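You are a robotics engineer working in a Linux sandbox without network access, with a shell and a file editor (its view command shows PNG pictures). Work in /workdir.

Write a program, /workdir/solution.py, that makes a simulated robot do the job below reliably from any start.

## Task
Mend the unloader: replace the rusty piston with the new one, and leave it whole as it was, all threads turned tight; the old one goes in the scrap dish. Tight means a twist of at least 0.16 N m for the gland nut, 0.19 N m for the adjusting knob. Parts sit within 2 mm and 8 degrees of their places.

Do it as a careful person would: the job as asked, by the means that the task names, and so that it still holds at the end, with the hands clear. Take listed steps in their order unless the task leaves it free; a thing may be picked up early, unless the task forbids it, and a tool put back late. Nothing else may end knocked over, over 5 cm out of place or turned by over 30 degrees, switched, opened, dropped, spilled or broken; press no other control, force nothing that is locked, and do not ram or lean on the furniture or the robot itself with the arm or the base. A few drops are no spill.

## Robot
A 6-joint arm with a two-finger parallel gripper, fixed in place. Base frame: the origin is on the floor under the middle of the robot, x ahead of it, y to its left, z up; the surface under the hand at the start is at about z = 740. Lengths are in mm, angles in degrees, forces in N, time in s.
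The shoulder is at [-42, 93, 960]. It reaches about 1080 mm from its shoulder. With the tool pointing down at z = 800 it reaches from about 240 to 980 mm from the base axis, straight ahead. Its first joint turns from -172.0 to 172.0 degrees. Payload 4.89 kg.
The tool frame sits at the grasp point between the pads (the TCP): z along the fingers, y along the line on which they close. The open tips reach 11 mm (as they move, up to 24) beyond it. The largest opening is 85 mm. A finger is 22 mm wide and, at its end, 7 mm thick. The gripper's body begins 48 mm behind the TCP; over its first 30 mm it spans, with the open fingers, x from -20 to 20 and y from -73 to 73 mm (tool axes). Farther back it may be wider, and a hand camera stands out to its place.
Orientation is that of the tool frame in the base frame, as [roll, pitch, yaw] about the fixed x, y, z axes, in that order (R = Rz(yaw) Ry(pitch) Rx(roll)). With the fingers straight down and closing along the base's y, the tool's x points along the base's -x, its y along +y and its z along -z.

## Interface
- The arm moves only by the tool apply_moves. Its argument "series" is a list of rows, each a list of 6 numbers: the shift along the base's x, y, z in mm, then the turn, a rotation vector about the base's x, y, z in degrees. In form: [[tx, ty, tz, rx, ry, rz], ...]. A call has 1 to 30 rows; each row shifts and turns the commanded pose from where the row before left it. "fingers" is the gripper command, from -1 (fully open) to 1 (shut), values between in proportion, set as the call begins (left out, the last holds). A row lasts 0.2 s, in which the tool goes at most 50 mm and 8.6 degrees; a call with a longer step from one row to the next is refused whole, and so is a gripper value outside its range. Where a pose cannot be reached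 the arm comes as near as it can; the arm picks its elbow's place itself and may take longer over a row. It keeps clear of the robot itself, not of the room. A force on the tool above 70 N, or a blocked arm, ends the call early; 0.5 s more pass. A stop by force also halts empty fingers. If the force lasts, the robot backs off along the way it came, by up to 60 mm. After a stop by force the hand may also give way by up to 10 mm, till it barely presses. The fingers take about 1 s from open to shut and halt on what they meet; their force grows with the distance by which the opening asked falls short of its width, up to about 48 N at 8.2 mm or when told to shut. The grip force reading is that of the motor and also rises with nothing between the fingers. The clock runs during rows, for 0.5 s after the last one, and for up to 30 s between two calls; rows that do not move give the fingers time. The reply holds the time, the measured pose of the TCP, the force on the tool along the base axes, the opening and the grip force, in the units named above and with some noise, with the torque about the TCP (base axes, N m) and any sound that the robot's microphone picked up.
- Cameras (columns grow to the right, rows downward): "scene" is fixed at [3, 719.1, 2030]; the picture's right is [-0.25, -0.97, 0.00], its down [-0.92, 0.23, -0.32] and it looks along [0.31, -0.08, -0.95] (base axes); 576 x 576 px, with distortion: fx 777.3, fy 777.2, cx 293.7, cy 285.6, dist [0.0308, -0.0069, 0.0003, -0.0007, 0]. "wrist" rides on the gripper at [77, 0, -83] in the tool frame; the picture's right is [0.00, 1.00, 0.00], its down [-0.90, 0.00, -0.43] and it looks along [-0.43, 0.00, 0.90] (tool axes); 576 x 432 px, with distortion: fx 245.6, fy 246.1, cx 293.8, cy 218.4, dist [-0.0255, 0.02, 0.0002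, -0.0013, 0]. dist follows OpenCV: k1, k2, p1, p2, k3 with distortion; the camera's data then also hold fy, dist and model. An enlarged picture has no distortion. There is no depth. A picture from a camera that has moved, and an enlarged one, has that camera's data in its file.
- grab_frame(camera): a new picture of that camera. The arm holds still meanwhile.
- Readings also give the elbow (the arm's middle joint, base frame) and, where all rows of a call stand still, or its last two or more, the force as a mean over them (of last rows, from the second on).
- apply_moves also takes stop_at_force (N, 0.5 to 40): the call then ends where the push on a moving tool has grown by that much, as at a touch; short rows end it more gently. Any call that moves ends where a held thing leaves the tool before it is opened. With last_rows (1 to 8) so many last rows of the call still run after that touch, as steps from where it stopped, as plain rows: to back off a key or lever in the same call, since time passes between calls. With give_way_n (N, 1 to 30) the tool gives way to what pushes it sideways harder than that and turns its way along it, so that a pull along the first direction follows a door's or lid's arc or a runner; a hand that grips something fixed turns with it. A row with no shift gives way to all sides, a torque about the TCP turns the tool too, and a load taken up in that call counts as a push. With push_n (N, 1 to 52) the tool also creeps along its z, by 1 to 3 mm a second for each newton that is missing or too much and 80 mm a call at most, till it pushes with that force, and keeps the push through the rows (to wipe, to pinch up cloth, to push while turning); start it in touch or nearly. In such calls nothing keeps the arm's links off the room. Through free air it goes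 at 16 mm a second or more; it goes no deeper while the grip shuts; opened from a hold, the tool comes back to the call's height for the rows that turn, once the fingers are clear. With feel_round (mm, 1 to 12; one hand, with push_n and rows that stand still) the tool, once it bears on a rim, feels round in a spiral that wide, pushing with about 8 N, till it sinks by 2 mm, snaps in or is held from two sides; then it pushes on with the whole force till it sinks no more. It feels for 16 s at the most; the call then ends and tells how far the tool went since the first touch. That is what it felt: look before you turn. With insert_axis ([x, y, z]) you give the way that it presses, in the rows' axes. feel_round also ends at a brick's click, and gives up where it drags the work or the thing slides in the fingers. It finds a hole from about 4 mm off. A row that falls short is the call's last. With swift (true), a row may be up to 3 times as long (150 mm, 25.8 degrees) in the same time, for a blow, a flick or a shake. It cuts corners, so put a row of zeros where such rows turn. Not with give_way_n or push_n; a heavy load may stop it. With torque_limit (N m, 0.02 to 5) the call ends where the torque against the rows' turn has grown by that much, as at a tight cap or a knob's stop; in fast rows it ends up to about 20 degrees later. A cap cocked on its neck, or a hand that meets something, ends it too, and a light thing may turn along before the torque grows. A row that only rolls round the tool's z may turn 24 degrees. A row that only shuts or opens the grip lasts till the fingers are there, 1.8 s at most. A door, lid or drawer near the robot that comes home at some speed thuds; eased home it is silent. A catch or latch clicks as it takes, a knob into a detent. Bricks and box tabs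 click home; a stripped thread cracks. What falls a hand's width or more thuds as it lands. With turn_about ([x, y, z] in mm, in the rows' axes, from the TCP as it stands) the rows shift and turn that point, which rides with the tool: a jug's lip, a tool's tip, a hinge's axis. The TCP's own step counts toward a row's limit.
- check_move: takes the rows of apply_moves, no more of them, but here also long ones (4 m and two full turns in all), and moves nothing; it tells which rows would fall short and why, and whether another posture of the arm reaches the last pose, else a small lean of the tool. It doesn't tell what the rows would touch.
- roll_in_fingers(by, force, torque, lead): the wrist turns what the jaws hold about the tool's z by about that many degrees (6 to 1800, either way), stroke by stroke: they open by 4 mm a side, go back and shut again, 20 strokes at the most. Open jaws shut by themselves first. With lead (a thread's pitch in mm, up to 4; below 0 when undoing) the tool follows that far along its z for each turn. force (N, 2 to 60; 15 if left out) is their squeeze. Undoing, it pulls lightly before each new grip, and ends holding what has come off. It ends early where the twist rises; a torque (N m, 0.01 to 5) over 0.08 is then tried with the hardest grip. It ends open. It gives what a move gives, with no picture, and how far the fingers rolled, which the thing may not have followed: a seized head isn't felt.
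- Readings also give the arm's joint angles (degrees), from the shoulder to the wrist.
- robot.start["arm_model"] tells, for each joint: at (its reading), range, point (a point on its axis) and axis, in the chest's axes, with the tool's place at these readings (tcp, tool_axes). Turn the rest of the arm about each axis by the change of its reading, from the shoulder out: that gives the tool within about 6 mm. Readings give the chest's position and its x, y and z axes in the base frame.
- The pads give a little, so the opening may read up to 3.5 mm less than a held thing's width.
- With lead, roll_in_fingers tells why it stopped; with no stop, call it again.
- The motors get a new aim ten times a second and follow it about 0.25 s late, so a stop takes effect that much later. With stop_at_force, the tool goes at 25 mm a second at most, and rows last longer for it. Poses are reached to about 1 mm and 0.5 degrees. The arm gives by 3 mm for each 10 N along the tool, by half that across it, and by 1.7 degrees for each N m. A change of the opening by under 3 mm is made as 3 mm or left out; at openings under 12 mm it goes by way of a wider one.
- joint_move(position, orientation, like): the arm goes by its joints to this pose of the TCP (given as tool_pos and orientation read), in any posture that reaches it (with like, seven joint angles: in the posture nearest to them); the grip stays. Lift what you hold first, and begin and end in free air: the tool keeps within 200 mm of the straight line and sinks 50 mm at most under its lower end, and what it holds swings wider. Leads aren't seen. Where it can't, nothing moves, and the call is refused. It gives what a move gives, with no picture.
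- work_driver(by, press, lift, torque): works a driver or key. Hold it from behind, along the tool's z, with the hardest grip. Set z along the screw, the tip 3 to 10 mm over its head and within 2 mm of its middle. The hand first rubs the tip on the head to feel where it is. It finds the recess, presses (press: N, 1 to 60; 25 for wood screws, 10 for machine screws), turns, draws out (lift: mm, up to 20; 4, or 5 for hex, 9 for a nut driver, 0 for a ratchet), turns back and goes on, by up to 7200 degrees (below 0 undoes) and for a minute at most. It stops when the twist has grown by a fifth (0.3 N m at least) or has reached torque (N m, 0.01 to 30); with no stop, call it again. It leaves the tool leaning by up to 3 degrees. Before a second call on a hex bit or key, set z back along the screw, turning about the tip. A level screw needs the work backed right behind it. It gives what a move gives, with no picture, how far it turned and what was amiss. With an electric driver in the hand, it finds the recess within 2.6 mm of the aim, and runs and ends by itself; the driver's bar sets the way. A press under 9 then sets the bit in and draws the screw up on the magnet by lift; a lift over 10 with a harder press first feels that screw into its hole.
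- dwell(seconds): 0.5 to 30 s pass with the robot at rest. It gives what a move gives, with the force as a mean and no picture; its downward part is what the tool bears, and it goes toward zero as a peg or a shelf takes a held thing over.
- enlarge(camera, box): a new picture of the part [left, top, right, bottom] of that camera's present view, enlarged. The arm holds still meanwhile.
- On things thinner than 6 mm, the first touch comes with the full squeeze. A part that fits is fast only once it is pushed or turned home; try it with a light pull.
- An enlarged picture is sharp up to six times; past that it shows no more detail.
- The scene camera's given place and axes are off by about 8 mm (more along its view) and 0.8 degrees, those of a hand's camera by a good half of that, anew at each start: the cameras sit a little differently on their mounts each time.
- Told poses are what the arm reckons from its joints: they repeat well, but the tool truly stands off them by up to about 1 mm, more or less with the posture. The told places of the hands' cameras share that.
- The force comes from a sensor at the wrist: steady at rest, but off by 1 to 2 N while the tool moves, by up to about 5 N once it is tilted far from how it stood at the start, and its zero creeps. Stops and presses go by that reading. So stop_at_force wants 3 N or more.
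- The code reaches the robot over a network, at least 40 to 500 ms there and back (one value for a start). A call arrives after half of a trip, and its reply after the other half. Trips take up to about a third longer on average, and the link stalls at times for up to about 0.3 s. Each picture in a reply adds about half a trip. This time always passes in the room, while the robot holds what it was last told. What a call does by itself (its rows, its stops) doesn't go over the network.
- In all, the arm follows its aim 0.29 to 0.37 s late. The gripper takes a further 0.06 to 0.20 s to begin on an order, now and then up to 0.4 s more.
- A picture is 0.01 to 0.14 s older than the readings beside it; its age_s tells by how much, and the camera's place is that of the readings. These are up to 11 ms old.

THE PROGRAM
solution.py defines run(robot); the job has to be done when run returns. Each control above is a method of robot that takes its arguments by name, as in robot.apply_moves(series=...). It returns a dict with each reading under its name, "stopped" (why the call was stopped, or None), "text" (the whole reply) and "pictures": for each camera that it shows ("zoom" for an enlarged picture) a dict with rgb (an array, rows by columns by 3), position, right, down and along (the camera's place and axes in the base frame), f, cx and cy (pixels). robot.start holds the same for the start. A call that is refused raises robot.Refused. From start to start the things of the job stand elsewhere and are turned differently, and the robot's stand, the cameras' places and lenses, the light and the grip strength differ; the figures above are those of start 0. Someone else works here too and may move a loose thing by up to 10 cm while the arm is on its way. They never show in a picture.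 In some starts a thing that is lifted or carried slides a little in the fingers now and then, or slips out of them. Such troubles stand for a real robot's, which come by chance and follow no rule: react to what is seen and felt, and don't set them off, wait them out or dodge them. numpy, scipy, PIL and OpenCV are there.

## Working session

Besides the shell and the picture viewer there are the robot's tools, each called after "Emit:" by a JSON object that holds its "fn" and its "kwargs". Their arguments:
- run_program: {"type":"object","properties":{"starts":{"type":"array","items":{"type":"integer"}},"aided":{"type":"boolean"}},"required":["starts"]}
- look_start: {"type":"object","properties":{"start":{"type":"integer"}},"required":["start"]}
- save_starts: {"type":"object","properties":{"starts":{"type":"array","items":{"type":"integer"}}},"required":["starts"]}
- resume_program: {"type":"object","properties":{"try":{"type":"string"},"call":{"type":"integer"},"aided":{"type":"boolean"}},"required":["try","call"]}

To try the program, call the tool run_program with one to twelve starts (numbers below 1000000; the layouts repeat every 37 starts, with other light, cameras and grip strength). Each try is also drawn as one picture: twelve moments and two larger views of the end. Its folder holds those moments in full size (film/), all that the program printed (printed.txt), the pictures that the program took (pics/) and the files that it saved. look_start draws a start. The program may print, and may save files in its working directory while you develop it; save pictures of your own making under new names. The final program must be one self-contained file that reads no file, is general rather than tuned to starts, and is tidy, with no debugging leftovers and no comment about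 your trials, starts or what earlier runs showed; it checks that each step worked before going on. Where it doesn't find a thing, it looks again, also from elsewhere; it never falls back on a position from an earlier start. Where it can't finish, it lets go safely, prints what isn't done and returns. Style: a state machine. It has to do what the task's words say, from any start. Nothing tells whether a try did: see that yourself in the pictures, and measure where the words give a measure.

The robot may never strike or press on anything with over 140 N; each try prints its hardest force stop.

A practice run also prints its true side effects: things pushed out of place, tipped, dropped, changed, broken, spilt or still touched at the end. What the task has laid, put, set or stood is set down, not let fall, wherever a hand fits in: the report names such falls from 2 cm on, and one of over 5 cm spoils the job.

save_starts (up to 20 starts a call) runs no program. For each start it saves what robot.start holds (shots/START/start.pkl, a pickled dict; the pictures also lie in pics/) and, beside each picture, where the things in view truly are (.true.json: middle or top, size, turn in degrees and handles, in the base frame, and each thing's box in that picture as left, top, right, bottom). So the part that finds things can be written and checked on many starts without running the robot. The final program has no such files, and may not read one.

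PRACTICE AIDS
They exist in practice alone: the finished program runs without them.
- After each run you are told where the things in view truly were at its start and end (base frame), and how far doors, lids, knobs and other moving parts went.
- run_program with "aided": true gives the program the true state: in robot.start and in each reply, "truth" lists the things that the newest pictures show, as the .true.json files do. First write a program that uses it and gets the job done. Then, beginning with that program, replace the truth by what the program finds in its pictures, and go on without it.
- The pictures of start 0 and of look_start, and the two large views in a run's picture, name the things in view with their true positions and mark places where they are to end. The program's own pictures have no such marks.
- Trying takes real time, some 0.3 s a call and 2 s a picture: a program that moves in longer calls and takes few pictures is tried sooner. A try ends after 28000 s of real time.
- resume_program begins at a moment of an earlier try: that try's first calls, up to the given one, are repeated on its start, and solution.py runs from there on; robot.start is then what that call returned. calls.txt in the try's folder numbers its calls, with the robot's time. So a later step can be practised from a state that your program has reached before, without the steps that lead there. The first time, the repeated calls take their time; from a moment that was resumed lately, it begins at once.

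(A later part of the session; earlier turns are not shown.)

```bash
cd /workdir; sed -n 1,420p src/40_job.py
```

```text
# ---------------------------------------------------------------------------------- seeing the parts

BENCH_GUESS = 740.0     # the bench top, roughly; a touch on the knob gives it exactly
LOOKOUT = 360.0         # height of the TCP over the bench while the room is still unknown
SAFE = 300.0            # height of the TCP at which the hand clears all that stands on the bench
CROSSING = 196.0        # height of the TCP at which the empty hand clears the whole valve
FLAT = np.eye(3)[:2]


def square(reach, step, heights=(0.0,)):
    return grid((FLAT[0], around(reach, step)), (FLAT[1], around(reach, step)), (UP, heights))


def distance_to_posts(points, posts):
    """Each point's distance from the nearest upright (x, y, radius, top) post; below zero inside one."""
    beside, over = apart(points[:, None], posts) - posts[:, 2], points[:, 2:] - posts[:, 3]
    outside = np.hypot(np.maximum(beside, 0), np.maximum(over, 0))
    return (outside + np.minimum(np.maximum(beside, over), 0)).min(axis=1, initial=math.inf)


class Site:
    """The valve, the bench and the parts as far as they are known, and the looks that keep them so."""

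    def __init__(self, arm):
        self.arm = arm
        self.stack, self.rusty, self.new = make_parts()
        self.parts = self.stack + [self.rusty, self.new]
        self.valve = None       # where the valve's axis meets the bench
        self.bench = None
        self.dish = None        # (middle, heading)
        self.holder = None
        self.at_survey = []     # hulls of the parts as they stood in the survey's views

    def level_z(self, height):
        return self.valve[2] + height

    def on_axis(self, height):
        return self.valve + UP * height

    def on_valve(self, pose):
        return apart(pose.foot, self.valve) < 6 and pose.lean < 12

    def in_holder(self, part, pose):
        return part is self.new and pose.lean < 12 and (self.holder is None or apart(pose.foot, self.holder) < 12)

    def in_dish(self, point):
        middle, angle = self.dish
        return all(abs((point - middle) @ level(angle + 90 * i)) < DISH_HALF[i] for i in (0, 1))

    def placed(self, but):
        return [part for part in self.parts if part is not but and part.pose is not None]

    def obstacles(self, part):
        """The known things other than this part, as upright (x, y, radius, top) posts."""
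        posts = [(*self.valve[:2], radius, self.level_z(top)) for radius, top in ((27, BODY_TOP), (56, 58), (64, 9))]
        if self.holder is not None:
            posts.append((*self.holder[:2], 28, self.level_z(HOLDER_TOP)))
        if self.dish:
            middle, angle = self.dish
            for i, side, along in itertools.product((0, 1), (-1, 1), np.linspace(-1, 1, 15)):
                point = (middle + level(angle + 90 * i) * side * (DISH_HALF[i] - 2)
                         + level(angle + 90 * (1 - i)) * along * (DISH_HALF[1 - i] - 2))
                posts.append((*point[:2], 3, self.level_z(DISH_RIM)))
        for other in self.placed(part):
            for low, high, radius in other.shape.segments:
                for height in np.linspace(low, high, 2 + int((high - low) / 10)):
                    point = other.pose.point(height)
                    posts.append((*point[:2], radius, point[2] + radius * math.sin(math.radians(other.pose.lean))))
        return np.array(posts)

    def clutter(self, near):
        """The things nearby that are only known not to be bench, as posts. Those at the back may be tall cards."""
        points = self.bench.clutter()
        points = points[(apart(points, near) < 330) & (apart(points, self.valve) > 85)]
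        if self.holder is not None:
            points = points[apart(points, self.holder) > 45]
        points = points[[not self.in_dish(self.dish[0] + (point - self.dish[0]) * 0.8) for point in points]]
        at_back = apart(points, self.arm.shoulder) > apart(self.valve, self.arm.shoulder) - 30
        return np.column_stack([points[:, :2], np.full(len(points), 4.0), self.level_z(np.where(at_back, 270, 90))])

    def clearance(self, point, axes, opening, posts):
        """The least gap between the hand at this pose and the posts, or the bench."""
        fingers, rest = hand_balls(opening)
        balls = np.vstack([fingers, rest])
        centres = point + balls[:, :3] @ axes.T
        over_bench = (centres[:, 2] - balls[:, 3])[len(fingers):] - self.valve[2]
        return min(over_bench.min(), (distance_to_posts(centres, posts) - balls[:, 3]).min())

    def survey_views(self):
        """Four views from high up that between them show the bench all round the valve."""
        arm, views = self.arm, []
        home = arm.home(self.valve)
        arm.fingers(85)
        for inward, sideways, height, swing in ((80, 130, 310, 75), (200, 0, 310, 0), (80, -130, 310, -75), (30, 0, 260, 0)):
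            point = self.on_axis(height) + level(home) * inward + level(home + 90) * sideways
            arm.travel(arm.drawn_in([*point, home + swing, 0.0])[:3], home + swing, 0.0, self.level_z(310))
            views.append(arm.frame())
        return views

    def coloured(self, part, view):
        """A mask of the pixels that have the part's colour."""
        tint = (view.tint(1.5) - self.bench.colour)[..., part.colour.channel]
        return ((tint > part.colour.least) & (tint < part.colour.most)).astype(np.uint8)

    def is_part(self, part, fit, views, strict=1.0):
        """Whether a fitted (score, pose) is good enough, has the part's colour and is no other known part."""
        score, pose = fit
        twins = [other for other in self.placed(part) if other.shape == part.shape and other.colour == part.colour]
        if score < strict * part.match or any(np.linalg.norm(twin.middle(twin.pose) - part.middle(pose)) < 7 for twin in twins):
            return False
        inside = np.concatenate([self.coloured(part, view)[view.cover(part.hull(pose)[-1:]) > 0] for view in views])
        return inside.sum() > part.colour.share * len(inside)

    def matcher(self, part, pose, views, free=False):
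        """A matcher for the part near this pose. A coil goes by the outline of its colour, and a piston's head
        is left out where the valve or the holder hides it."""
        if part.shape.coil:
            discs = [cv2.getStructuringElement(cv2.MORPH_ELLIPSE, (int(5 * view.scale(pose.foot)) | 1,) * 2) for view in views]
            views = [view.painted(cv2.morphologyEx(self.coloured(part, view), cv2.MORPH_CLOSE, disc))
                     for view, disc in zip(views, discs)]
        sunk = self.in_holder(part, pose) or (self.on_valve(pose) and part in (self.rusty, self.new))
        return Matcher(views, part.shape, 28.0 if sunk and not free else -1.0)

    def confirm(self, part, pose, reach=8.0):
        """Looks for the part close to this pose, or resting there in another way. Returns its pose, or None."""
        views = [self.arm.zoom(part.middle(pose), part.shape.size + reach + 2)]
        matcher = self.matcher(part, pose, views)
        if self.on_valve(pose):
            fit = matcher.fit([pose], square(1.8, 0.6), FLAT, [])
        else:
            fit = matcher.fit([pose], square(reach, 0.7), FLAT, [UP] if 12 < pose.lean < 168 else [])
            if part.found or fit[0] < 1.2 * part.match:
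                other = self.fit_resting(part, part.middle(pose), views)
                fit = other if other[0] > fit[0] + 0.03 else fit
        return fit[1] if self.is_part(part, fit, views) else None

    def height_on_valve(self, part, lowest, highest):
        """Looks for the part on the valve's axis with its foot between these heights. Returns its pose, or None."""
        arm, pose, views = self.arm, Pose.upright(self.on_axis(lowest)), []
        for yaw in sorted(arm.home(self.valve) + np.array([-60, 60]), key=lambda yaw: abs(yaw - arm.yaw)):
            arm.travel(self.on_axis(CROSSING), yaw, 0.0, self.level_z(CROSSING))
            views.append(arm.zoom(part.middle(pose) + UP * (highest - lowest) / 2,
                                  part.shape.size + (highest - lowest) / 3 + 8))
        shifts = square(1.8, 0.6, np.arange(0, highest - lowest + 0.1, 0.7))
        fit = self.matcher(part, pose, views).fit([pose], shifts, np.eye(3), [])
        return fit[1] if self.is_part(part, fit, views) and self.on_valve(fit[1]) else None

    def close_views(self, part, place):
        """Enlarged views of a place on the bench from three sides, or none if the arm cannot get near."""
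        arm, views = self.arm, []
        home = arm.home(place)
        for inward in (0, 50, 100, 150, 200):
            point = at_height(place, self.level_z(SAFE)) + level(home) * inward
            if arm.overreach(point, attitude(home)) < 0 and arm.can_reach(point, home, 0.0, point[2]):
                arm.fingers(85)
                for swing in sorted((-95, 0, 95), reverse=arm.yaw > home):
                    arm.travel(point, home + swing, 0.0, point[2])
                    views.append(arm.zoom(place + UP * part.shape.size / 2, 1.3 * part.shape.size + 26))
                break
        return views

    def floors(self, part, pose):
        """The heights of what the part may rest on at this pose."""
        if self.in_holder(part, pose):
            return [HOLDER_FLOOR]
        if self.in_dish(part.middle(pose)):
            return [DISH_FLOOR]
        return [0.0, PLATE_TOP] if apart(part.middle(pose), self.valve) < 70 else [0.0]

    def resting_poses(self, part, place):
        """The ways the part can stand or lie on the bench with its middle at this place, in groups."""
        shape = part.shape
        standing = Pose.upright(at_height(place, self.valve[2]))
        groups = [[standing]]
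        if not part.reversible and shape.radius > 10:
            groups.append([standing.turned([180, 0, 0], shape.height / 2)])
        angles = np.arange(0, 180 if part.reversible else 360, 360 / round(1.1 * shape.size + 12))
        lying = [standing.turned(level(angle) * part.lying_lean, shape.height / 2) for angle in angles]
        return groups + [[pose.shifted(UP * (self.valve[2] - part.span(pose)[0])) for pose in lying]]

    def fit_resting(self, part, place, views):
        """The best (score, pose) of the part at rest near a place. Two views also tell its height and slant."""
        blur, stereo = 0.9 + part.shape.size / 45, len(views) > 1
        fits = []
        for poses in self.resting_poses(part, place):
            matcher, lying = self.matcher(part, poses[0], views), len(poses) > 1
            heights = (-4.0, 0.0, 4.0, 8.0) if stereo else self.floors(part, poses[0])
            spun = [spun for pose in poses for spun in matcher.spins(pose, 20)]
            coarse = matcher.scan(spun, square(14 + 0.5 * part.shape.size, 1.3 * blur, heights), blur)[:4]
            if stereo:
                freedom = square(2.4, 0.8, around(2, 1)), np.eye(3), np.eye(3)[:3 * lying]
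            else:
                freedom = square(2.4, 0.8), FLAT, [UP] * lying
            fits.append(matcher.fit(coarse, *freedom, blur=0.8, keep=2))
        return max(fits, key=lambda fit: fit[0])

    def fit_leaning(self, part, place, views):
        """The best (score, pose) of the part near a place at any slant, as when it leans on something."""
        shape = part.shape
        centred = Pose.upright(at_height(place, self.valve[2] - shape.height / 2))
        matcher, step = self.matcher(part, centred, views, free=True), 900 / (shape.size + 25)
        poses = [centred.turned(level(angle) * lean, shape.height / 2)
                 for lean in np.arange(step / 2, 95 if part.reversible else 180, step)
                 for angle in np.arange(0, 360, step / math.sin(math.radians(lean)))]
        top = BODY_TOP + 25 if apart(place, self.valve) < 60 else shape.size + 22
        coarse = matcher.scan(poses, square(21, 3, np.arange(5.0, top, 3.5)), 2.0)[:8]
        return matcher.fit(coarse, square(3, 1, around(3, 1)), np.eye(3), np.eye(3), blur=1.0)

    def settled(self, part, pose):
        """A seen pose put down on what is under it, as heights are hard to see from afar."""
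        seen = pose
        if abs(pose.lean - part.lying_lean) < 7:
            pose = pose.turned(level(heading(pose.axis) + 90) * (part.lying_lean - pose.lean), part.shape.height / 2)
        elif 10 < pose.lean < 170:
            return pose.shifted(UP * max(0.0, self.valve[2] - part.span(pose)[0]))
        drop = min((self.level_z(floor) - part.span(pose)[0] for floor in self.floors(part, pose)), key=abs)
        return pose.shifted(UP * drop) if drop > -13 else seen

    def examine(self, part, places, thorough=True):
        """Takes a close look at these places in turn. Returns the part's pose, or None.
        A long part that seems to stand or lie flat may be propped up instead, which is checked."""
        looks = []
        for place in places:
            views = self.close_views(part, place)
            if not views:
                continue
            looks.append((place, views))
            score, pose = self.fit_resting(part, place, views)
            if self.is_part(part, (score, pose), views):
                if part.shape.size > 30:
                    other = self.fit_leaning(part, part.middle(pose), views)
                    pose = other[1] if other[0] > score + 0.02 else pose
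                return self.settled(part, pose)
        for place, views in looks[:3] + looks[3:][-2:] if thorough else []:
            fit = self.fit_leaning(part, place, views)
            if self.is_part(part, fit, views, strict=1.3):
                return self.settled(part, fit[1])
        return None

    def search(self, part):
        """Looks for a lost part: along its trail, on the valve, and then wherever the bench has changed."""
        pose = self.examine(part, [place for place in part.trail if apart(place, self.valve) > 25], thorough=False)
        pose = pose or self.height_on_valve(part, part.seat - 3, min(part.rim, part.seat + 25) + 2)
        if pose is not None:
            return pose
        views = self.survey_views()
        self.dish = self.bench.find_dish(views) or self.dish
        known = self.at_survey + [hull for other in self.placed(part) for hull in other.hull(other.pose)]
        places = self.bench.changes(views, known, part.shape.size / 2 + 2, self.dish[0])
        return self.examine(part, places + [self.holder] * (self.holder is not None) + [self.valve])

    def held_pose(self, part, believed, pivot):
        """The pose of the part in the fingers, which hold it at the height pivot. A slide shows exactly;
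        any other change only if it is plain, which it never is in a coil's rough outline."""
        view = self.arm.zoom(part.middle(believed) - UP * 6, part.shape.size + 14)
        matcher = self.matcher(part, believed, [view], free=True)
        ahead, across, along = self.arm.axes.T
        slid = matcher.fit([believed], grid((UP, np.arange(-part.bite - 20, 6, 0.5))), [UP, across], [])
        if not part.shape.coil:
            turned = [believed.turned(across * angle, pivot) for angle in around(30, 5)]
            shifts = grid((ahead, around(9, 1)), (along, np.arange(-5, 22, 1.0)))
            score, moved = matcher.fit(turned, shifts, [ahead, across, along], [across])
            far = max(np.linalg.norm(moved.point(end) - believed.point(end)) for end in (0, part.shape.height)) > 4.5
            if far and score > max(slid[0] + 0.13, part.match):
                return moved.shifted(across * ((believed.foot - moved.foot) @ across))
        drop = slid[1].foot[2] - believed.foot[2]
        return believed.shifted(UP * drop) if abs(drop) > 2 and slid[0] > 0.7 * part.match else believed


# ---------------------------------------------------------------------------------- the job

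def best_first(options):
    """Sorts (merit, ...) options and drops their merits."""
    return [option[1:] for option in sorted(options, key=lambda option: -option[0])]


class State(Enum):
    FIND_VALVE = auto()
    CALIBRATE = auto()
    SURVEY = auto()
    NEXT_STEP = auto()
    SEARCH = auto()
    PICK = auto()
    UNSCREW = auto()
    LIFT = auto()
    PARK = auto()
    SCRAP = auto()
    FIT = auto()
    TIGHTEN = auto()
    INSPECT = auto()
    WITHDRAW = auto()
    DONE = auto()


@dataclass
class Step:
    """A part and the state that delivers it: PARK, SCRAP or FIT."""
    part: Part
    goal: State
    picks: int = 0
    searches: int = 0
    failed: tuple = ()      # grasps with which the part could not be seen or reached

    def __str__(self):
        return f"{self.goal.name.lower()} the {self.part.name}"


class Grasp(NamedTuple):
    point: np.ndarray       # the TCP
    yaw: float
    tilt: float
    opening: float          # of the fingers on their way down
    height: float           # on the part, where the pads take it
    hover: float            # the TCP's z from which the part is looked at first


class Job:
    """The state machine. Each state is the method of its name and returns the next state."""

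    def __init__(self, robot):
        self.robot = robot
        self.arm = Arm(robot)
        self.site = site = Site(self.arm)
        self.steps = ([Step(part, State.PARK) for part in site.stack] + [Step(site.rusty, State.SCRAP)]
                      + [Step(part, State.FIT) for part in [site.new] + site.stack[::-1]])
        self.grasp = None
        self.held = None        # the carried part's pose in the tool frame
        self.setbacks = 0

    @property
    def step(self):
        return self.steps[0]

    @property
    def part(self):
        return self.step.part

    def run(self):
        state = State.FIND_VALVE
        while state is not State.DONE:
            try:
                try:
                    state = getattr(self, state.name.lower())()
                except (Setback, self.robot.Refused) as setback:
                    state = self.recover(state, setback)
            except (Failure, Setback, self.robot.Refused) as failure:
                print(f"Cannot go on: {failure}.")
                state = State.DONE if state is State.WITHDRAW else State.WITHDRAW
        print("Not done: " + "; ".join(map(str, self.steps)) + "." if self.steps else "The unloader is mended.")

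    def recover(self, state, setback):
        """Gets the hand free after a setback and tells where to go on."""
        print(f"Setback in {state.name}: {setback}.")
        self.setbacks += 1
        if self.setbacks > 25 or state is State.WITHDRAW:
            raise Failure("too many setbacks")
        if self.site.bench is None or self.site.new.pose is None and state is State.SURVEY:
            self.arm.rise(20)
            return State.FIND_VALVE
        if state is State.PICK and self.grasp:
            self.step.failed += (self.grasp,)
        if self.arm.load:
            return State.PARK if state is not State.LIFT and self.rise_with_load() else self.let_go()
        return self.let_go()

    def let_go(self):
        arm = self.arm
        self.part.trail = (arm.position,) + tuple(p for p in self.part.trail[:1] if apart(p, arm.position) > 25)
        arm.load = self.held = None
        arm.fingers(max(arm.opening, self.part.width + 16))
        self.robot.dwell(seconds=2.0)
        arm.climb(self.site.level_z(CROSSING))
        self.part.pose = None
        return State.NEXT_STEP

    # -- getting to know the place

    def find_valve(self):
        """Finds the knob's red disc in the cameras' views, from more places if need be."""
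        arm, height = self.arm, BENCH_GUESS + LOOKOUT
        views, start = [View(picture) for picture in self.robot.start["pictures"].values()], arm.home(arm.aim)
        for azimuth in sorted((-55, -20, 20, 55), key=lambda angle: abs(wrap(angle + 180 - start))) + [None]:
            hints = [(abs(disc_place(view, rim)[0][2] - BENCH_GUESS - KNOB_TOP),
                      view.on_plane(rim.mean(axis=0), BENCH_GUESS + KNOB_TOP)[0]) for view in views for rim in red_discs(view)]
            for _, hint in sorted(hints, key=lambda item: item[0])[:3]:
                if 300 < apart(hint, arm.shoulder) < 1100 and self.valve_near(hint):
                    return State.CALIBRATE
            if azimuth is not None:
                point = at_height(arm.shoulder + level(azimuth) * 480, height + 50)
                arm.travel(point, arm.home(point), 0.0, height)
                views = [arm.frame(), View(self.robot.grab_frame(camera="scene")["pictures"]["scene"])]
        raise Failure("the valve was not found")

    def valve_near(self, hint):
        """Checks with the wrist camera for a level disc of the right size and height near the hint."""
        arm, height = self.arm, BENCH_GUESS + LOOKOUT
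        home = arm.home(hint)
        arm.travel(at_height(hint + level(home) * max(110, apart(hint, arm.shoulder) - 780), height), home, 0.0, height)
        view = arm.frame()
        for place, _ in (disc_place(view, rim) for rim in red_discs(view)):
            if abs(place[2] - BENCH_GUESS - KNOB_TOP) < 70:
                close = arm.zoom(place, 40)
                for disc, unround in (disc_place(close, rim) for rim in red_discs(close)):
                    if unround < 0.04 and apart(disc, place) < 30:
                        self.site.valve = disc - UP * KNOB_TOP
                        return True
        return False

    def calibrate(self):
        """Circles the knob to get the valve's axis and the camera's mount, and touches it for the height."""
        arm, site = self.arm, self.site
        home, pictures, rims = arm.home(site.valve), [], []
        arm.fingers(85)
        for swing, height, inward in ((0, 62, 0), (-130, 56, 0), (-130, 24, 0), (0, 24, 0), (130, 24, 0), (130, 56, 0),
                                      (65, 56, -35), (110, 150, 0), (0, 150, 0), (-110, 150, 0), (0, 56, 0)):
            point = site.on_axis(KNOB_TOP + height) + level(home + swing) * inward
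            point = arm.drawn_in([*point, home + swing, 0.0])[:3]
            arm.move(point, home + swing, spin=8 if np.linalg.norm(point - arm.aim) > 1 else 20, rest=2)
```

```bash
cd /workdir; sed -n 420,660p src/40_job.py
```

```text
            arm.move(point, home + swing, spin=8 if np.linalg.norm(point - arm.aim) > 1 else 20, rest=2)
            picture = arm.zoom_picture(site.on_axis(KNOB_TOP), 26)
            for rim in sorted(red_discs(View(picture)), key=np.ptp)[-1:]:
                pictures.append(picture)
                rims.append(rim)
            if len(rims) == 1:
                site.valve = disc_place(View(pictures[0]), rims[0])[0] - UP * KNOB_TOP
        if len(rims) < 8:
            raise Setback("the knob's disc was not seen from all sides")
        rough = calibrate(pictures, rims, site.on_axis(KNOB_TOP))[1]
        arm.move(rough + UP * (fingertip(0) + 24), fingers=-1.0)
        arm.fingers(0)
        if not arm.touch(rough[2] + fingertip(0), slow=14, beyond=14):
            raise Setback("the knob's top was not felt")
        top = arm.position[2] - fingertip(0)
        arm.rise(15)
        arm.mount, disc, misfit = calibrate(pictures, rims, at_height(rough, top + DISC_PROUD))
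        if misfit > 0.6:
            raise Setback("the views of the knob do not agree")
        site.valve = at_height(disc, top - KNOB_TOP)
        for part in site.stack + [site.rusty]:
            part.pose = Pose.upright(site.on_axis(part.seat))
        return State.SURVEY

    def survey(self):
        """Maps the bench and finds the dish and the new piston before anything is taken apart."""
        site = self.site
        views = site.survey_views()
        site.bench = Bench(site.valve, views)
        site.dish = site.bench.find_dish(views)
        if site.dish is None:
            raise Setback("the scrap dish was not seen")
        blocks = [place for place in site.bench.grey_blocks(views) if apart(place, site.valve) > 70]
        site.new.pose = site.examine(site.new, blocks)
        if site.new.pose is None:
            raise Setback("the new piston was not seen")
        if site.new.pose.lean < 12:
            site.holder = site.new.pose.foot
        site.at_survey = [hull for part in (site.stack[0], site.new) for hull in part.hull(part.pose)]
        return State.NEXT_STEP

    def next_step(self):
        if not self.steps:
            return State.INSPECT
        return State.SEARCH if self.part.pose is None else State.PICK

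    def search(self):
        self.step.searches += 1
        if self.step.searches > 8:
            raise Failure(f"the {self.part.name} was not found")
        self.part.pose, self.part.found = self.site.search(self.part), True
        return State.NEXT_STEP

    # -- taking a part

    def carry_tilt(self, lean):
        """The tool tilt with which a part that has this lean in the hand is delivered, and how badly that suits."""
        if self.step.goal is State.SCRAP:
            tilt = float(np.clip(lean - math.copysign(88, lean), -20, 32))
            return tilt, max(0.0, 76 - abs(lean - tilt))
        tilt = float(np.clip(lean, *TILTS))
        if abs(lean - tilt) > self.part.steady_lean:
            return float(np.clip(lean - math.copysign(90, lean), *TILTS)), abs(lean - tilt) + 15
        return tilt, abs(lean - tilt)

    def grasps(self):
        """The ways to take the part, best first."""
        arm, site, part = self.arm, self.site, self.part
        ease, posts, options = self.ease_near(part.pose.foot, 4), site.obstacles(part), []
        home, (lowest, top) = arm.home(part.pose.foot), part.span(part.pose)
        on_valve, lying = site.on_valve(part.pose), 12 < part.pose.lean < 168
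        top = max(top, site.level_z(STEM_TOP)) if on_valve else top
        bite = min(part.bite + 5, part.width / 2 + 1) if lying else part.bite
        heights = part.grip - (np.arange(0, 46, 15) if lying and part is site.rusty else np.zeros(1))
        tilts = (0, -20, 20, -35, 35, 45, 55) + ((-45,) if lowest > site.level_z(40) else ())
        tilts = (0,) if on_valve and self.step.goal is not State.SCRAP else tilts
        for pose in part.ways(part.pose):
            yaws = [arm.near_home(pose.foot, heading(pose.axis) + angle) for angle in (0, 180)]
            for yaw, tilt, height, gap in itertools.product(yaws if lying else home + around(135, 15), tilts, heights, (16, 9)):
                axes, opening = attitude(yaw, tilt), max(part.width, 2 * part.shape.radius) + gap
                point = pose.point(height) - axes[:, 2] * (fingertip(part.width) - bite)
                point[2] = max(point[2], lowest + 1.8 + finger_depth(part.width, tilt))
                hover = top + 16 + finger_depth(opening, tilt)
                sight = np.linspace(at_height(part.middle(pose), top), at_height(point, hover) + axes @ arm.camera[0], 12)
                lean = wrap(tilt + math.degrees(math.atan2(pose.axis @ level(yaw), pose.axis[2])))
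                carry, misfit = self.carry_tilt(lean)
                merit = (ease(point, yaw, tilt, opening) + 0.6 * np.clip(distance_to_posts(sight[3:], posts).min(), -10, 14)
                         - 2 * misfit - 0.1 * (abs(tilt) + abs(carry)) - 4 * (gap < 16) - 0.03 * (part.grip - height)
                         - sum(20 * (np.trace(axes.T @ attitude(tried.yaw, tried.tilt)) > 2.75) + 12 * (tried.height == height)
                               for tried in self.step.failed))
                options.append((merit, point, yaw, tilt, opening, height, hover))
        return [Grasp(*option) for option in best_first(options)]

    def ease_near(self, place, room):
        """A merit function for poses of the hand near a place. It asks for this much room round the hand,
        for reach to spare, for the wrist off the bench and for the last joint short of its end."""
        arm, site = self.arm, self.site
        posts, clutter = site.obstacles(self.part), site.clutter(place)

        def ease(point, yaw, tilt, opening):
            axes, home = attitude(yaw, tilt), arm.home(point)
            gap, swing = site.clearance(point, axes, opening, posts), abs(yaw - home)
            return (3 * min(gap, room) - 2 * min(gap, 0) ** 2
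                    + np.clip(site.clearance(point, axes, opening, clutter), -50, room) - 0.15 * arm.stretch(point, axes)
                    - 400 * max(0.0, -axes[:, 2] @ level(home) - 0.72)
                    - 0.04 * swing - 3 * max(0.0, swing - 163 + 0.3 * abs(tilt)))
        return ease

    def reachable(self, options, height):
        """The first of these (TCP, yaw, tilt, ...) options that the arm can get to."""
        for option in options[:60]:
            if self.arm.can_reach(*option[:3], height):
                return option
        raise Failure(f"the arm cannot reach far enough to {self.step}")

    def pick(self):
        """Hovers over the part, makes sure that it is still there, and grips it."""
        arm, site, part = self.arm, self.site, self.part
        self.step.picks += 1
        if self.step.picks > 10:
            raise Failure(f"too many tries to {self.step}")
        point, yaw, tilt, opening, height, hover = self.grasp = self.reachable(self.grasps(), site.level_z(CROSSING))
        on_valve = site.on_valve(part.pose)
        arm.fingers(opening)
        arm.travel(at_height(point, hover), yaw, tilt, site.level_z(CROSSING))
        seen = part.pose if on_valve and part.found else site.confirm(part, part.pose)
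        if seen is None:
            raise Setback(f"the {part.name} is not where it was")
        if not on_valve:
            seen = max(part.ways(seen), key=lambda pose: pose.axis @ part.pose.axis)
            shift, aligned = seen.point(height) - part.pose.point(height), seen.axis @ part.pose.axis > 0.985
            point, part.pose = point + shift, seen
            if not aligned or np.linalg.norm(shift) > 10:
                return State.PICK
        if on_valve and part.thread:
            arm.roll(arm.home(point) - 125)
        arm.move(at_height(point, hover), rest=0)
        self.reach_down(point)
        self.grip()
        if part.shape.hexagon >= 0 and tilt == 0 and not 12 < part.pose.lean < 168:
            self.grip_flats()
        return State.UNSCREW if on_valve and part.thread else State.LIFT

    def reach_down(self, point):
        """Lowers the open fingers round the part. For a part that was lost, they feel for the floor if it is near."""
        arm, part = self.arm, self.part
        lowest = part.span(part.pose)[0]
        floor_z = lowest + finger_depth(arm.opening, arm.tilt)
        if part.found and point[2] < floor_z + 8 and not self.site.on_valve(part.pose):
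            felt = arm.touch(floor_z, slow=10.0, beyond=9.0)
            shift = arm.position[2] - floor_z if felt else 0.0
            if shift < min(10.0, part.span(part.pose)[1] - lowest - 3):
                part.pose = part.pose.shifted(UP * shift)
                arm.move(point + UP * shift)
                return
        elif arm.move(point, step=4.0, stop_at_force=6):
            return
        raise Setback(f"the fingers were blocked on the way to the {part.name}")

    def grip(self):
        arm, part = self.arm, self.part
        arm.fingers(max(0.0, part.width - 10))
        widest = max(part.width, 2 * part.shape.radius)
        if not part.width - 3.5 < arm.opening < widest + 3 or arm.reading["gripper_force"] < 10:
            raise Setback(f"the fingers did not close on the {part.name}")

    def grip_flats(self):
        """Turns the hand until the opening shows that it has the nut by two flats."""
        arm, part = self.arm, self.part
        corners = part.width / math.cos(math.pi / 6)
        off = 30 - math.degrees(math.acos(min(1.0, (arm.opening + 0.2) / corners)))
        for by in (off, -2 * off):
            if arm.opening > part.width + 0.8:
                arm.fingers(corners + 7)
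                arm.roll(arm.yaw + by)
                self.grip()

    def unscrew(self):
        """Undoes the part stroke by stroke under a light pull, until a firmer pull brings it along."""
        arm, part = self.arm, self.part
        start = arm.yaw
        stroke = 60 * int((arm.home(arm.aim) + 163 - start) / 60)
        lead = PITCH * stroke / 360
        for _ in range(math.ceil(part.thread / lead) + 4):
            slack = arm.aim + UP * lead
            arm.rise(2.5, rest=0)
            arm.roll(start + stroke, lead)
            if arm.rise(7.5, step=1.2, stop_at_force=5):
                part.pose = part.pose.shifted(UP * (lead + 10))
                return State.LIFT
            part.pose = part.pose.shifted(UP * lead)
            arm.move(slack, rest=0)
            arm.fingers(2 * part.shape.radius + 12)
            arm.roll(start)
            self.grip()
        raise Setback(f"the {part.name} did not come off")

    def in_hand(self):
        """The carried part's pose in the room."""
        return Pose(self.arm.position + self.arm.axes @ self.held.foot, self.arm.axes @ self.held.axes)

    def note_in_hand(self, pose):
        axes = self.arm.axes
        self.held = Pose(axes.T @ (pose.foot - self.arm.position), axes.T @ pose.axes)

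    def look_in_hand(self):
        self.note_in_hand(self.site.held_pose(self.part, self.in_hand(), self.grasp.height))

    def held_lean(self):
        """The tool tilt at which the carried part stands upright."""
        leans = [math.degrees(math.atan2(pose.axis[0], -pose.axis[2])) for pose in self.part.ways(self.held)]
        self.held = self.part.ways(self.held)[int(np.argmin(np.abs(leans)))]
        return min(leans, key=abs)

    def carry_height(self):
        """The TCP's z at which the carried part clears everything, however the tool is tilted."""
        return self.site.obstacles(self.part)[:, 3].max() + 22 + max(np.linalg.norm(self.held.foot), 24.0)

    def rise_with_load(self):
        return self.arm.climb(self.carry_height(), step=5.0, stop_at_force=20)

    def lift(self):
        """Raises the part clear of everything and sees how it sits in the fingers."""
        arm, part = self.arm, self.part
        self.note_in_hand(part.pose)
        between_pads, height = (1, 0, 1), self.grasp.height
        swing = Rotation.align_vectors([self.held.axis * between_pads], [self.held.axis])[0].as_matrix()
        self.held = Pose(self.held.point(height) * between_pads - swing @ self.held.axis * height, swing @ self.held.axes)
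        arm.load, part.pose, part.trail, part.found = part.width, None, (part.middle(part.pose),), False
        if not self.rise_with_load():
            raise Setback(f"the {part.name} was caught on the way up")
        self.look_in_hand()
        lean = self.held_lean()
        if self.step.goal is State.FIT and (self.carry_tilt(lean)[1] > 0 or part is not self.site.new and abs(lean) > 8):
            return State.PARK
        return self.step.goal

    # -- putting a part down

    def carry_to(self, options, hover):
        """Carries the part to hover so high over the first reachable (TCP, yaw, tilt, ...) option."""
```

```bash
cd /workdir; sed -n 660,880p src/40_job.py
```

```text
        """Carries the part to hover so high over the first reachable (TCP, yaw, tilt, ...) option."""
        height = self.carry_height()
        option = self.reachable(options, height)
        self.arm.travel(option[0] + UP * hover, *option[1:3], height)
        self.look_in_hand()
        return option

    def tool_for(self, height, target, yaw, tilt):
        """The TCP that brings this height of the carried part's axis to the target."""
        return target - attitude(yaw, tilt) @ self.held.point(height)

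    def resting_z(self, floor, tilt):
        """The TCP's z at which the carried part or the fingers meet a floor."""
        axes = attitude(0, tilt)
        lowest = self.part.span(Pose(axes @ self.held.foot, axes @ self.held.axes))[0]
        return floor + max(-lowest, finger_depth(self.part.width, tilt))

    def release(self, top):
        """Opens the fingers and raises them over this z."""
        arm, part = self.arm, self.part
        arm.load = self.held = None
        arm.fingers(max(part.width, 2 * part.shape.radius) + (16 if part.width > 15 else 10))
        arm.climb(top + 16 + finger_depth(arm.opening, arm.tilt))

    def parking_places(self):
        """Bare places on the bench with room for the hand, best first, as (TCP, yaw, tilt, place).
        A part that is laid on its side also needs room for the grasp that then stands it up."""
        arm, site, part, bench = self.arm, self.site, self.part, self.site.bench
        places, room = bench.cells[::6, ::6].reshape(-1, 3), bench.room()[::6, ::6].ravel()
        posts = site.obstacles(part)
        gaps = (apart(places[:, None], posts) - posts[:, 2]).min(axis=1) - part.shape.radius
        away = apart(places, site.valve)
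        merits = (np.minimum(gaps, 38) + np.minimum(room, 45) + 0.12 * np.minimum(room, 100) - 0.06 * away
                  - 0.15 * np.maximum(apart(places, arm.shoulder) - 790, 0))
        usable = (room > part.shape.radius + 12) & (gaps > 12) & (away > 100)
        lean = self.held_lean()
        tilt = self.carry_tilt(lean)[0]
        tilts = [tilt] + [TILTS[int(lean < tilt)]] * int(abs(lean - tilt) > part.steady_lean)
        ease, z, options = self.ease_near(site.valve, 14), self.resting_z(bench.z, tilt), []
        for i in [i for i in np.argsort(-merits) if usable[i] and not site.in_dish(places[i])][:300:2]:
            for yaw in arm.home(places[i]) + around(135 if np.abs(tilts).max() > 8 else 45, 45):
                point = at_height(self.tool_for(part.shape.height / 2, places[i], yaw, tilt), z)
                merit = merits[i] + min(ease(point, yaw, each, 2 * part.shape.radius + 16) for each in tilts)
                options.append((merit, point, yaw, tilt, places[i]))
        return best_first(options)

    def park(self):
        """Stands the part on a bare place; one that is upside down is first laid on its side."""
        arm, site, part = self.arm, self.site, self.part
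        _, yaw, _, place = self.carry_to(self.parking_places(), 32)
        tilt = self.carry_tilt(self.held_lean())[0]
        z = self.resting_z(site.bench.z, tilt)
        arm.move(at_height(self.tool_for(part.shape.height / 2, place, yaw, tilt), z + 26), tilt=tilt, rest=0)
        felt = arm.touch(z, beyond=25.0)
        if felt and arm.position[2] > z + 3.5:
            self.look_in_hand()
        early = max(0.0, arm.position[2] - self.resting_z(site.bench.z, tilt))
        self.note_in_hand(self.in_hand().shifted(-UP * early))
        if not felt or early > 8:
            site.bench.block(place, 40)
            raise Setback(f"the {part.name} did not come down on the bench")
        pose = self.in_hand()
        upright = pose.lean < part.steady_lean + 3
        pose = Pose.upright(part.middle(pose)) if upright else pose
        pose = pose.shifted(UP * (site.bench.z - part.span(pose)[0]))
        self.release(part.span(pose)[1])
        part.pose, part.trail = site.confirm(part, pose, 10.0), (part.middle(pose),)
        if part.pose is not None and part.pose.lean < 12 and self.step.goal is State.PARK:
            self.steps.pop(0)
        return State.NEXT_STEP

    def dish_poses(self):
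        """The tool poses that lay the piston along the dish's middle, best first."""
        arm, site, part = self.arm, self.site, self.part
        middle, angle = site.dish
        tilt, ease, options = self.carry_tilt(self.held_lean())[0], self.ease_near(middle, 8), []
        z = self.resting_z(site.level_z(DISH_FLOOR), tilt)
        for swing in (0, 180, -12, 12, 168, 192):
            yaw = arm.near_home(middle, angle + swing)
            toward_top = level(yaw) * np.sign((attitude(yaw, tilt) @ self.held.axis) @ level(yaw))
            point = at_height(self.tool_for(0.0, middle - toward_top * part.shape.height / 2, yaw, tilt), z)
            options.append((ease(point, yaw, tilt, part.width + 16) - 14 * (swing % 180 > 0), point, yaw, tilt))
        return best_first(options)

    def scrap(self):
        """Lays the rusty piston in the dish."""
        arm, site, part = self.arm, self.site, self.part
        for _ in range(4):
            self.carry_to(self.dish_poses(), 50)
            was, dish = site.dish, site.bench.find_dish([arm.frame()])
            if dish is None:
                arm.travel(at_height(was[0], site.level_z(280)), arm.home(was[0]), 0.0, self.carry_height())
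                dish = site.bench.find_dish([arm.frame()])
            site.dish = dish or was
            if dish and apart(dish[0], was[0]) < 12 and abs(wrap(2 * (dish[1] - was[1]))) < 20 and arm.aim[2] < site.level_z(200):
                break
        else:
            raise Failure("the scrap dish was not found")
        point, yaw, tilt = min(self.dish_poses(), key=lambda option: abs(option[1] - arm.yaw))
        arm.move(point + UP * 30, yaw, tilt, rest=0)
        if not arm.touch(point[2], beyond=10) or arm.position[2] > point[2] + 9:
            self.rise_with_load()
            self.step.picks += 1
            if self.step.picks > 10:
                raise Failure("the piston does not go into the dish")
            return State.SCRAP
        self.release(site.level_z(DISH_RIM))
        part.pose, part.trail, part.found = site.examine(part, [site.dish[0]]), (), True
        if part.pose is not None and site.in_dish(part.middle(part.pose)) and part.span(part.pose)[1] < site.level_z(DISH_RIM):
            self.steps.pop(0)
        return State.NEXT_STEP

    def fit(self):
        """Lowers the part along the valve's axis. Where it is caught, it feels round and hops round until it goes on."""
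        arm, site, part = self.arm, self.site, self.part
        tilt, ease, options = self.held_lean(), self.ease_near(site.valve, 10), []
        start, entry = part.seat + part.thread, STEM_TOP if part is not site.new else BODY_TOP
        for yaw in arm.home(site.valve) + around(135 if abs(tilt) > 8 else 0, 45):
            point = self.tool_for(0.0, site.on_axis(start), yaw, tilt)
            options.append((ease(point, yaw, tilt, part.width + 16), point, yaw, tilt))
        yaw = self.carry_to(best_first(options), entry + 22 - start)[1]

        def caught():
            return self.in_hand().foot[2] > site.level_z(start + 3)

        hops = [(0.0, 0)] + [(part.play * ring, angle) for ring in (1, 2) for angle in range(0, 360, 60 // ring)]
        for count, (radius, angle) in enumerate(sorted(hops, key=lambda hop: (hop[0], abs(wrap(2 * hop[1]))))):
            tilt = self.held_lean()
            seated = self.tool_for(0.0, site.on_axis(start) + level(yaw + angle) * radius, yaw, tilt)
            arm.move(at_height(seated, arm.aim[2]), tilt=tilt, rest=0)
            if count == 0 and entry > part.rim:
                arm.move(seated + UP * (part.rim + 8 - start), step=4.0, rest=0, stop_at_force=5)
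            if not arm.press(seated[2] + part.rim - start, 5.0, beyond=4.0):
                arm.press(seated[2], 5.0)
            if caught() and count % 3 == 0:
                self.look_in_hand()
                if caught() and part is not site.new:
                    arm.feel_round()
                    arm.press(seated[2], 5.0)
            if not caught():
                break
            arm.rise(4.0, rest=0)
        else:
            raise Setback(f"the {part.name} did not go on")
        if part.thread:
            return State.TIGHTEN
        self.release(site.level_z(STEM_TOP))
        return self.check_seat()

    def check_seat(self):
        site, part = self.site, self.part
        part.pose, part.trail = site.height_on_valve(part, part.seat - 4, part.seat + 9), ()
        if part.pose is not None and part.pose.foot[2] < site.level_z(part.seat + 3.5):
            part.pose = Pose.upright(site.on_axis(part.seat))
            self.steps.pop(0)
        return State.NEXT_STEP

    def twist(self):
        """The torque against tightening, as a mean of two readings at rest."""
        first = self.arm.reading["torque"][2]
        self.arm.move()
        return (first + self.arm.reading["torque"][2]) / 2

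    def tighten(self):
        """Screws the part down until it resists, then draws it up to its torque in small steps."""
        arm, site, part = self.arm, self.site, self.part
        home, left = arm.home(site.valve), part.thread
        grip = part.grip + fingertip(part.width) - part.bite
        arm.load, part.trail = None, ()
        arm.rise(-1.0, rest=0)
        for _ in range(math.ceil(part.thread / PITCH * 1.5) + 4):
            stroke = 60 * int((arm.yaw - home + 125) / 60)
            start = arm.yaw
            if stroke > 0 and not arm.roll(start - stroke, -PITCH * stroke / 360, spin=10.0, rest=0, torque_limit=0.1):
                for _ in range(18):
                    arm.roll(arm.yaw - 2)
                    if self.twist() > part.twist:
                        if left - PITCH * (start - arm.yaw) / 360 > 1.2 * PITCH:
                            raise Setback(f"the {part.name} came tight too early")
                        self.release(site.level_z(max(STEM_TOP, part.seat + part.shape.height)))
                        return self.check_seat()
            left = max(left - PITCH * (start - arm.yaw) / 360, 0.0)
            arm.fingers(2 * part.shape.radius + 12)
            arm.roll(arm.yaw + 60 * int((home + 160 - arm.yaw) / 60))
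            arm.move(site.on_axis(part.seat + left + grip), rest=0)
            self.grip()
        raise Setback(f"the {part.name} did not come tight")

    # -- the end

    def inspect(self):
        """A last look at the dish."""
        site = self.site
        site.dish = site.bench.find_dish(site.survey_views()) or site.dish
        pose = site.rusty.pose = site.examine(site.rusty, [site.dish[0]])
        if pose is None or not site.in_dish(site.rusty.middle(pose)):
            self.steps.append(Step(site.rusty, State.SCRAP))
            self.setbacks += 8
            if self.setbacks > 25:
                raise Failure("the rusty piston does not stay in the dish")
            return State.NEXT_STEP
        return State.WITHDRAW

    def withdraw(self):
        """Sets down what the hand still holds and takes it clear."""
        arm, site = self.arm, self.site
        if arm.load:
            arm.move(at_height(arm.aim, site.level_z(20)), step=3.0, rest=0, stop_at_force=3)
            self.release(site.level_z(KNOB_TOP))
        arm.fingers(min(85.0, arm.opening + 16))
        height = (BENCH_GUESS if site.valve is None else site.valve[2]) + CROSSING
        point = at_height(arm.aim + level(arm.home(arm.aim)) * max(0.0, apart(arm.aim, arm.shoulder) - 600), height + 120)
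        arm.travel(point, arm.home(point), 0.0, height)
        return State.DONE


def run(robot):
    Job(robot).run()
```

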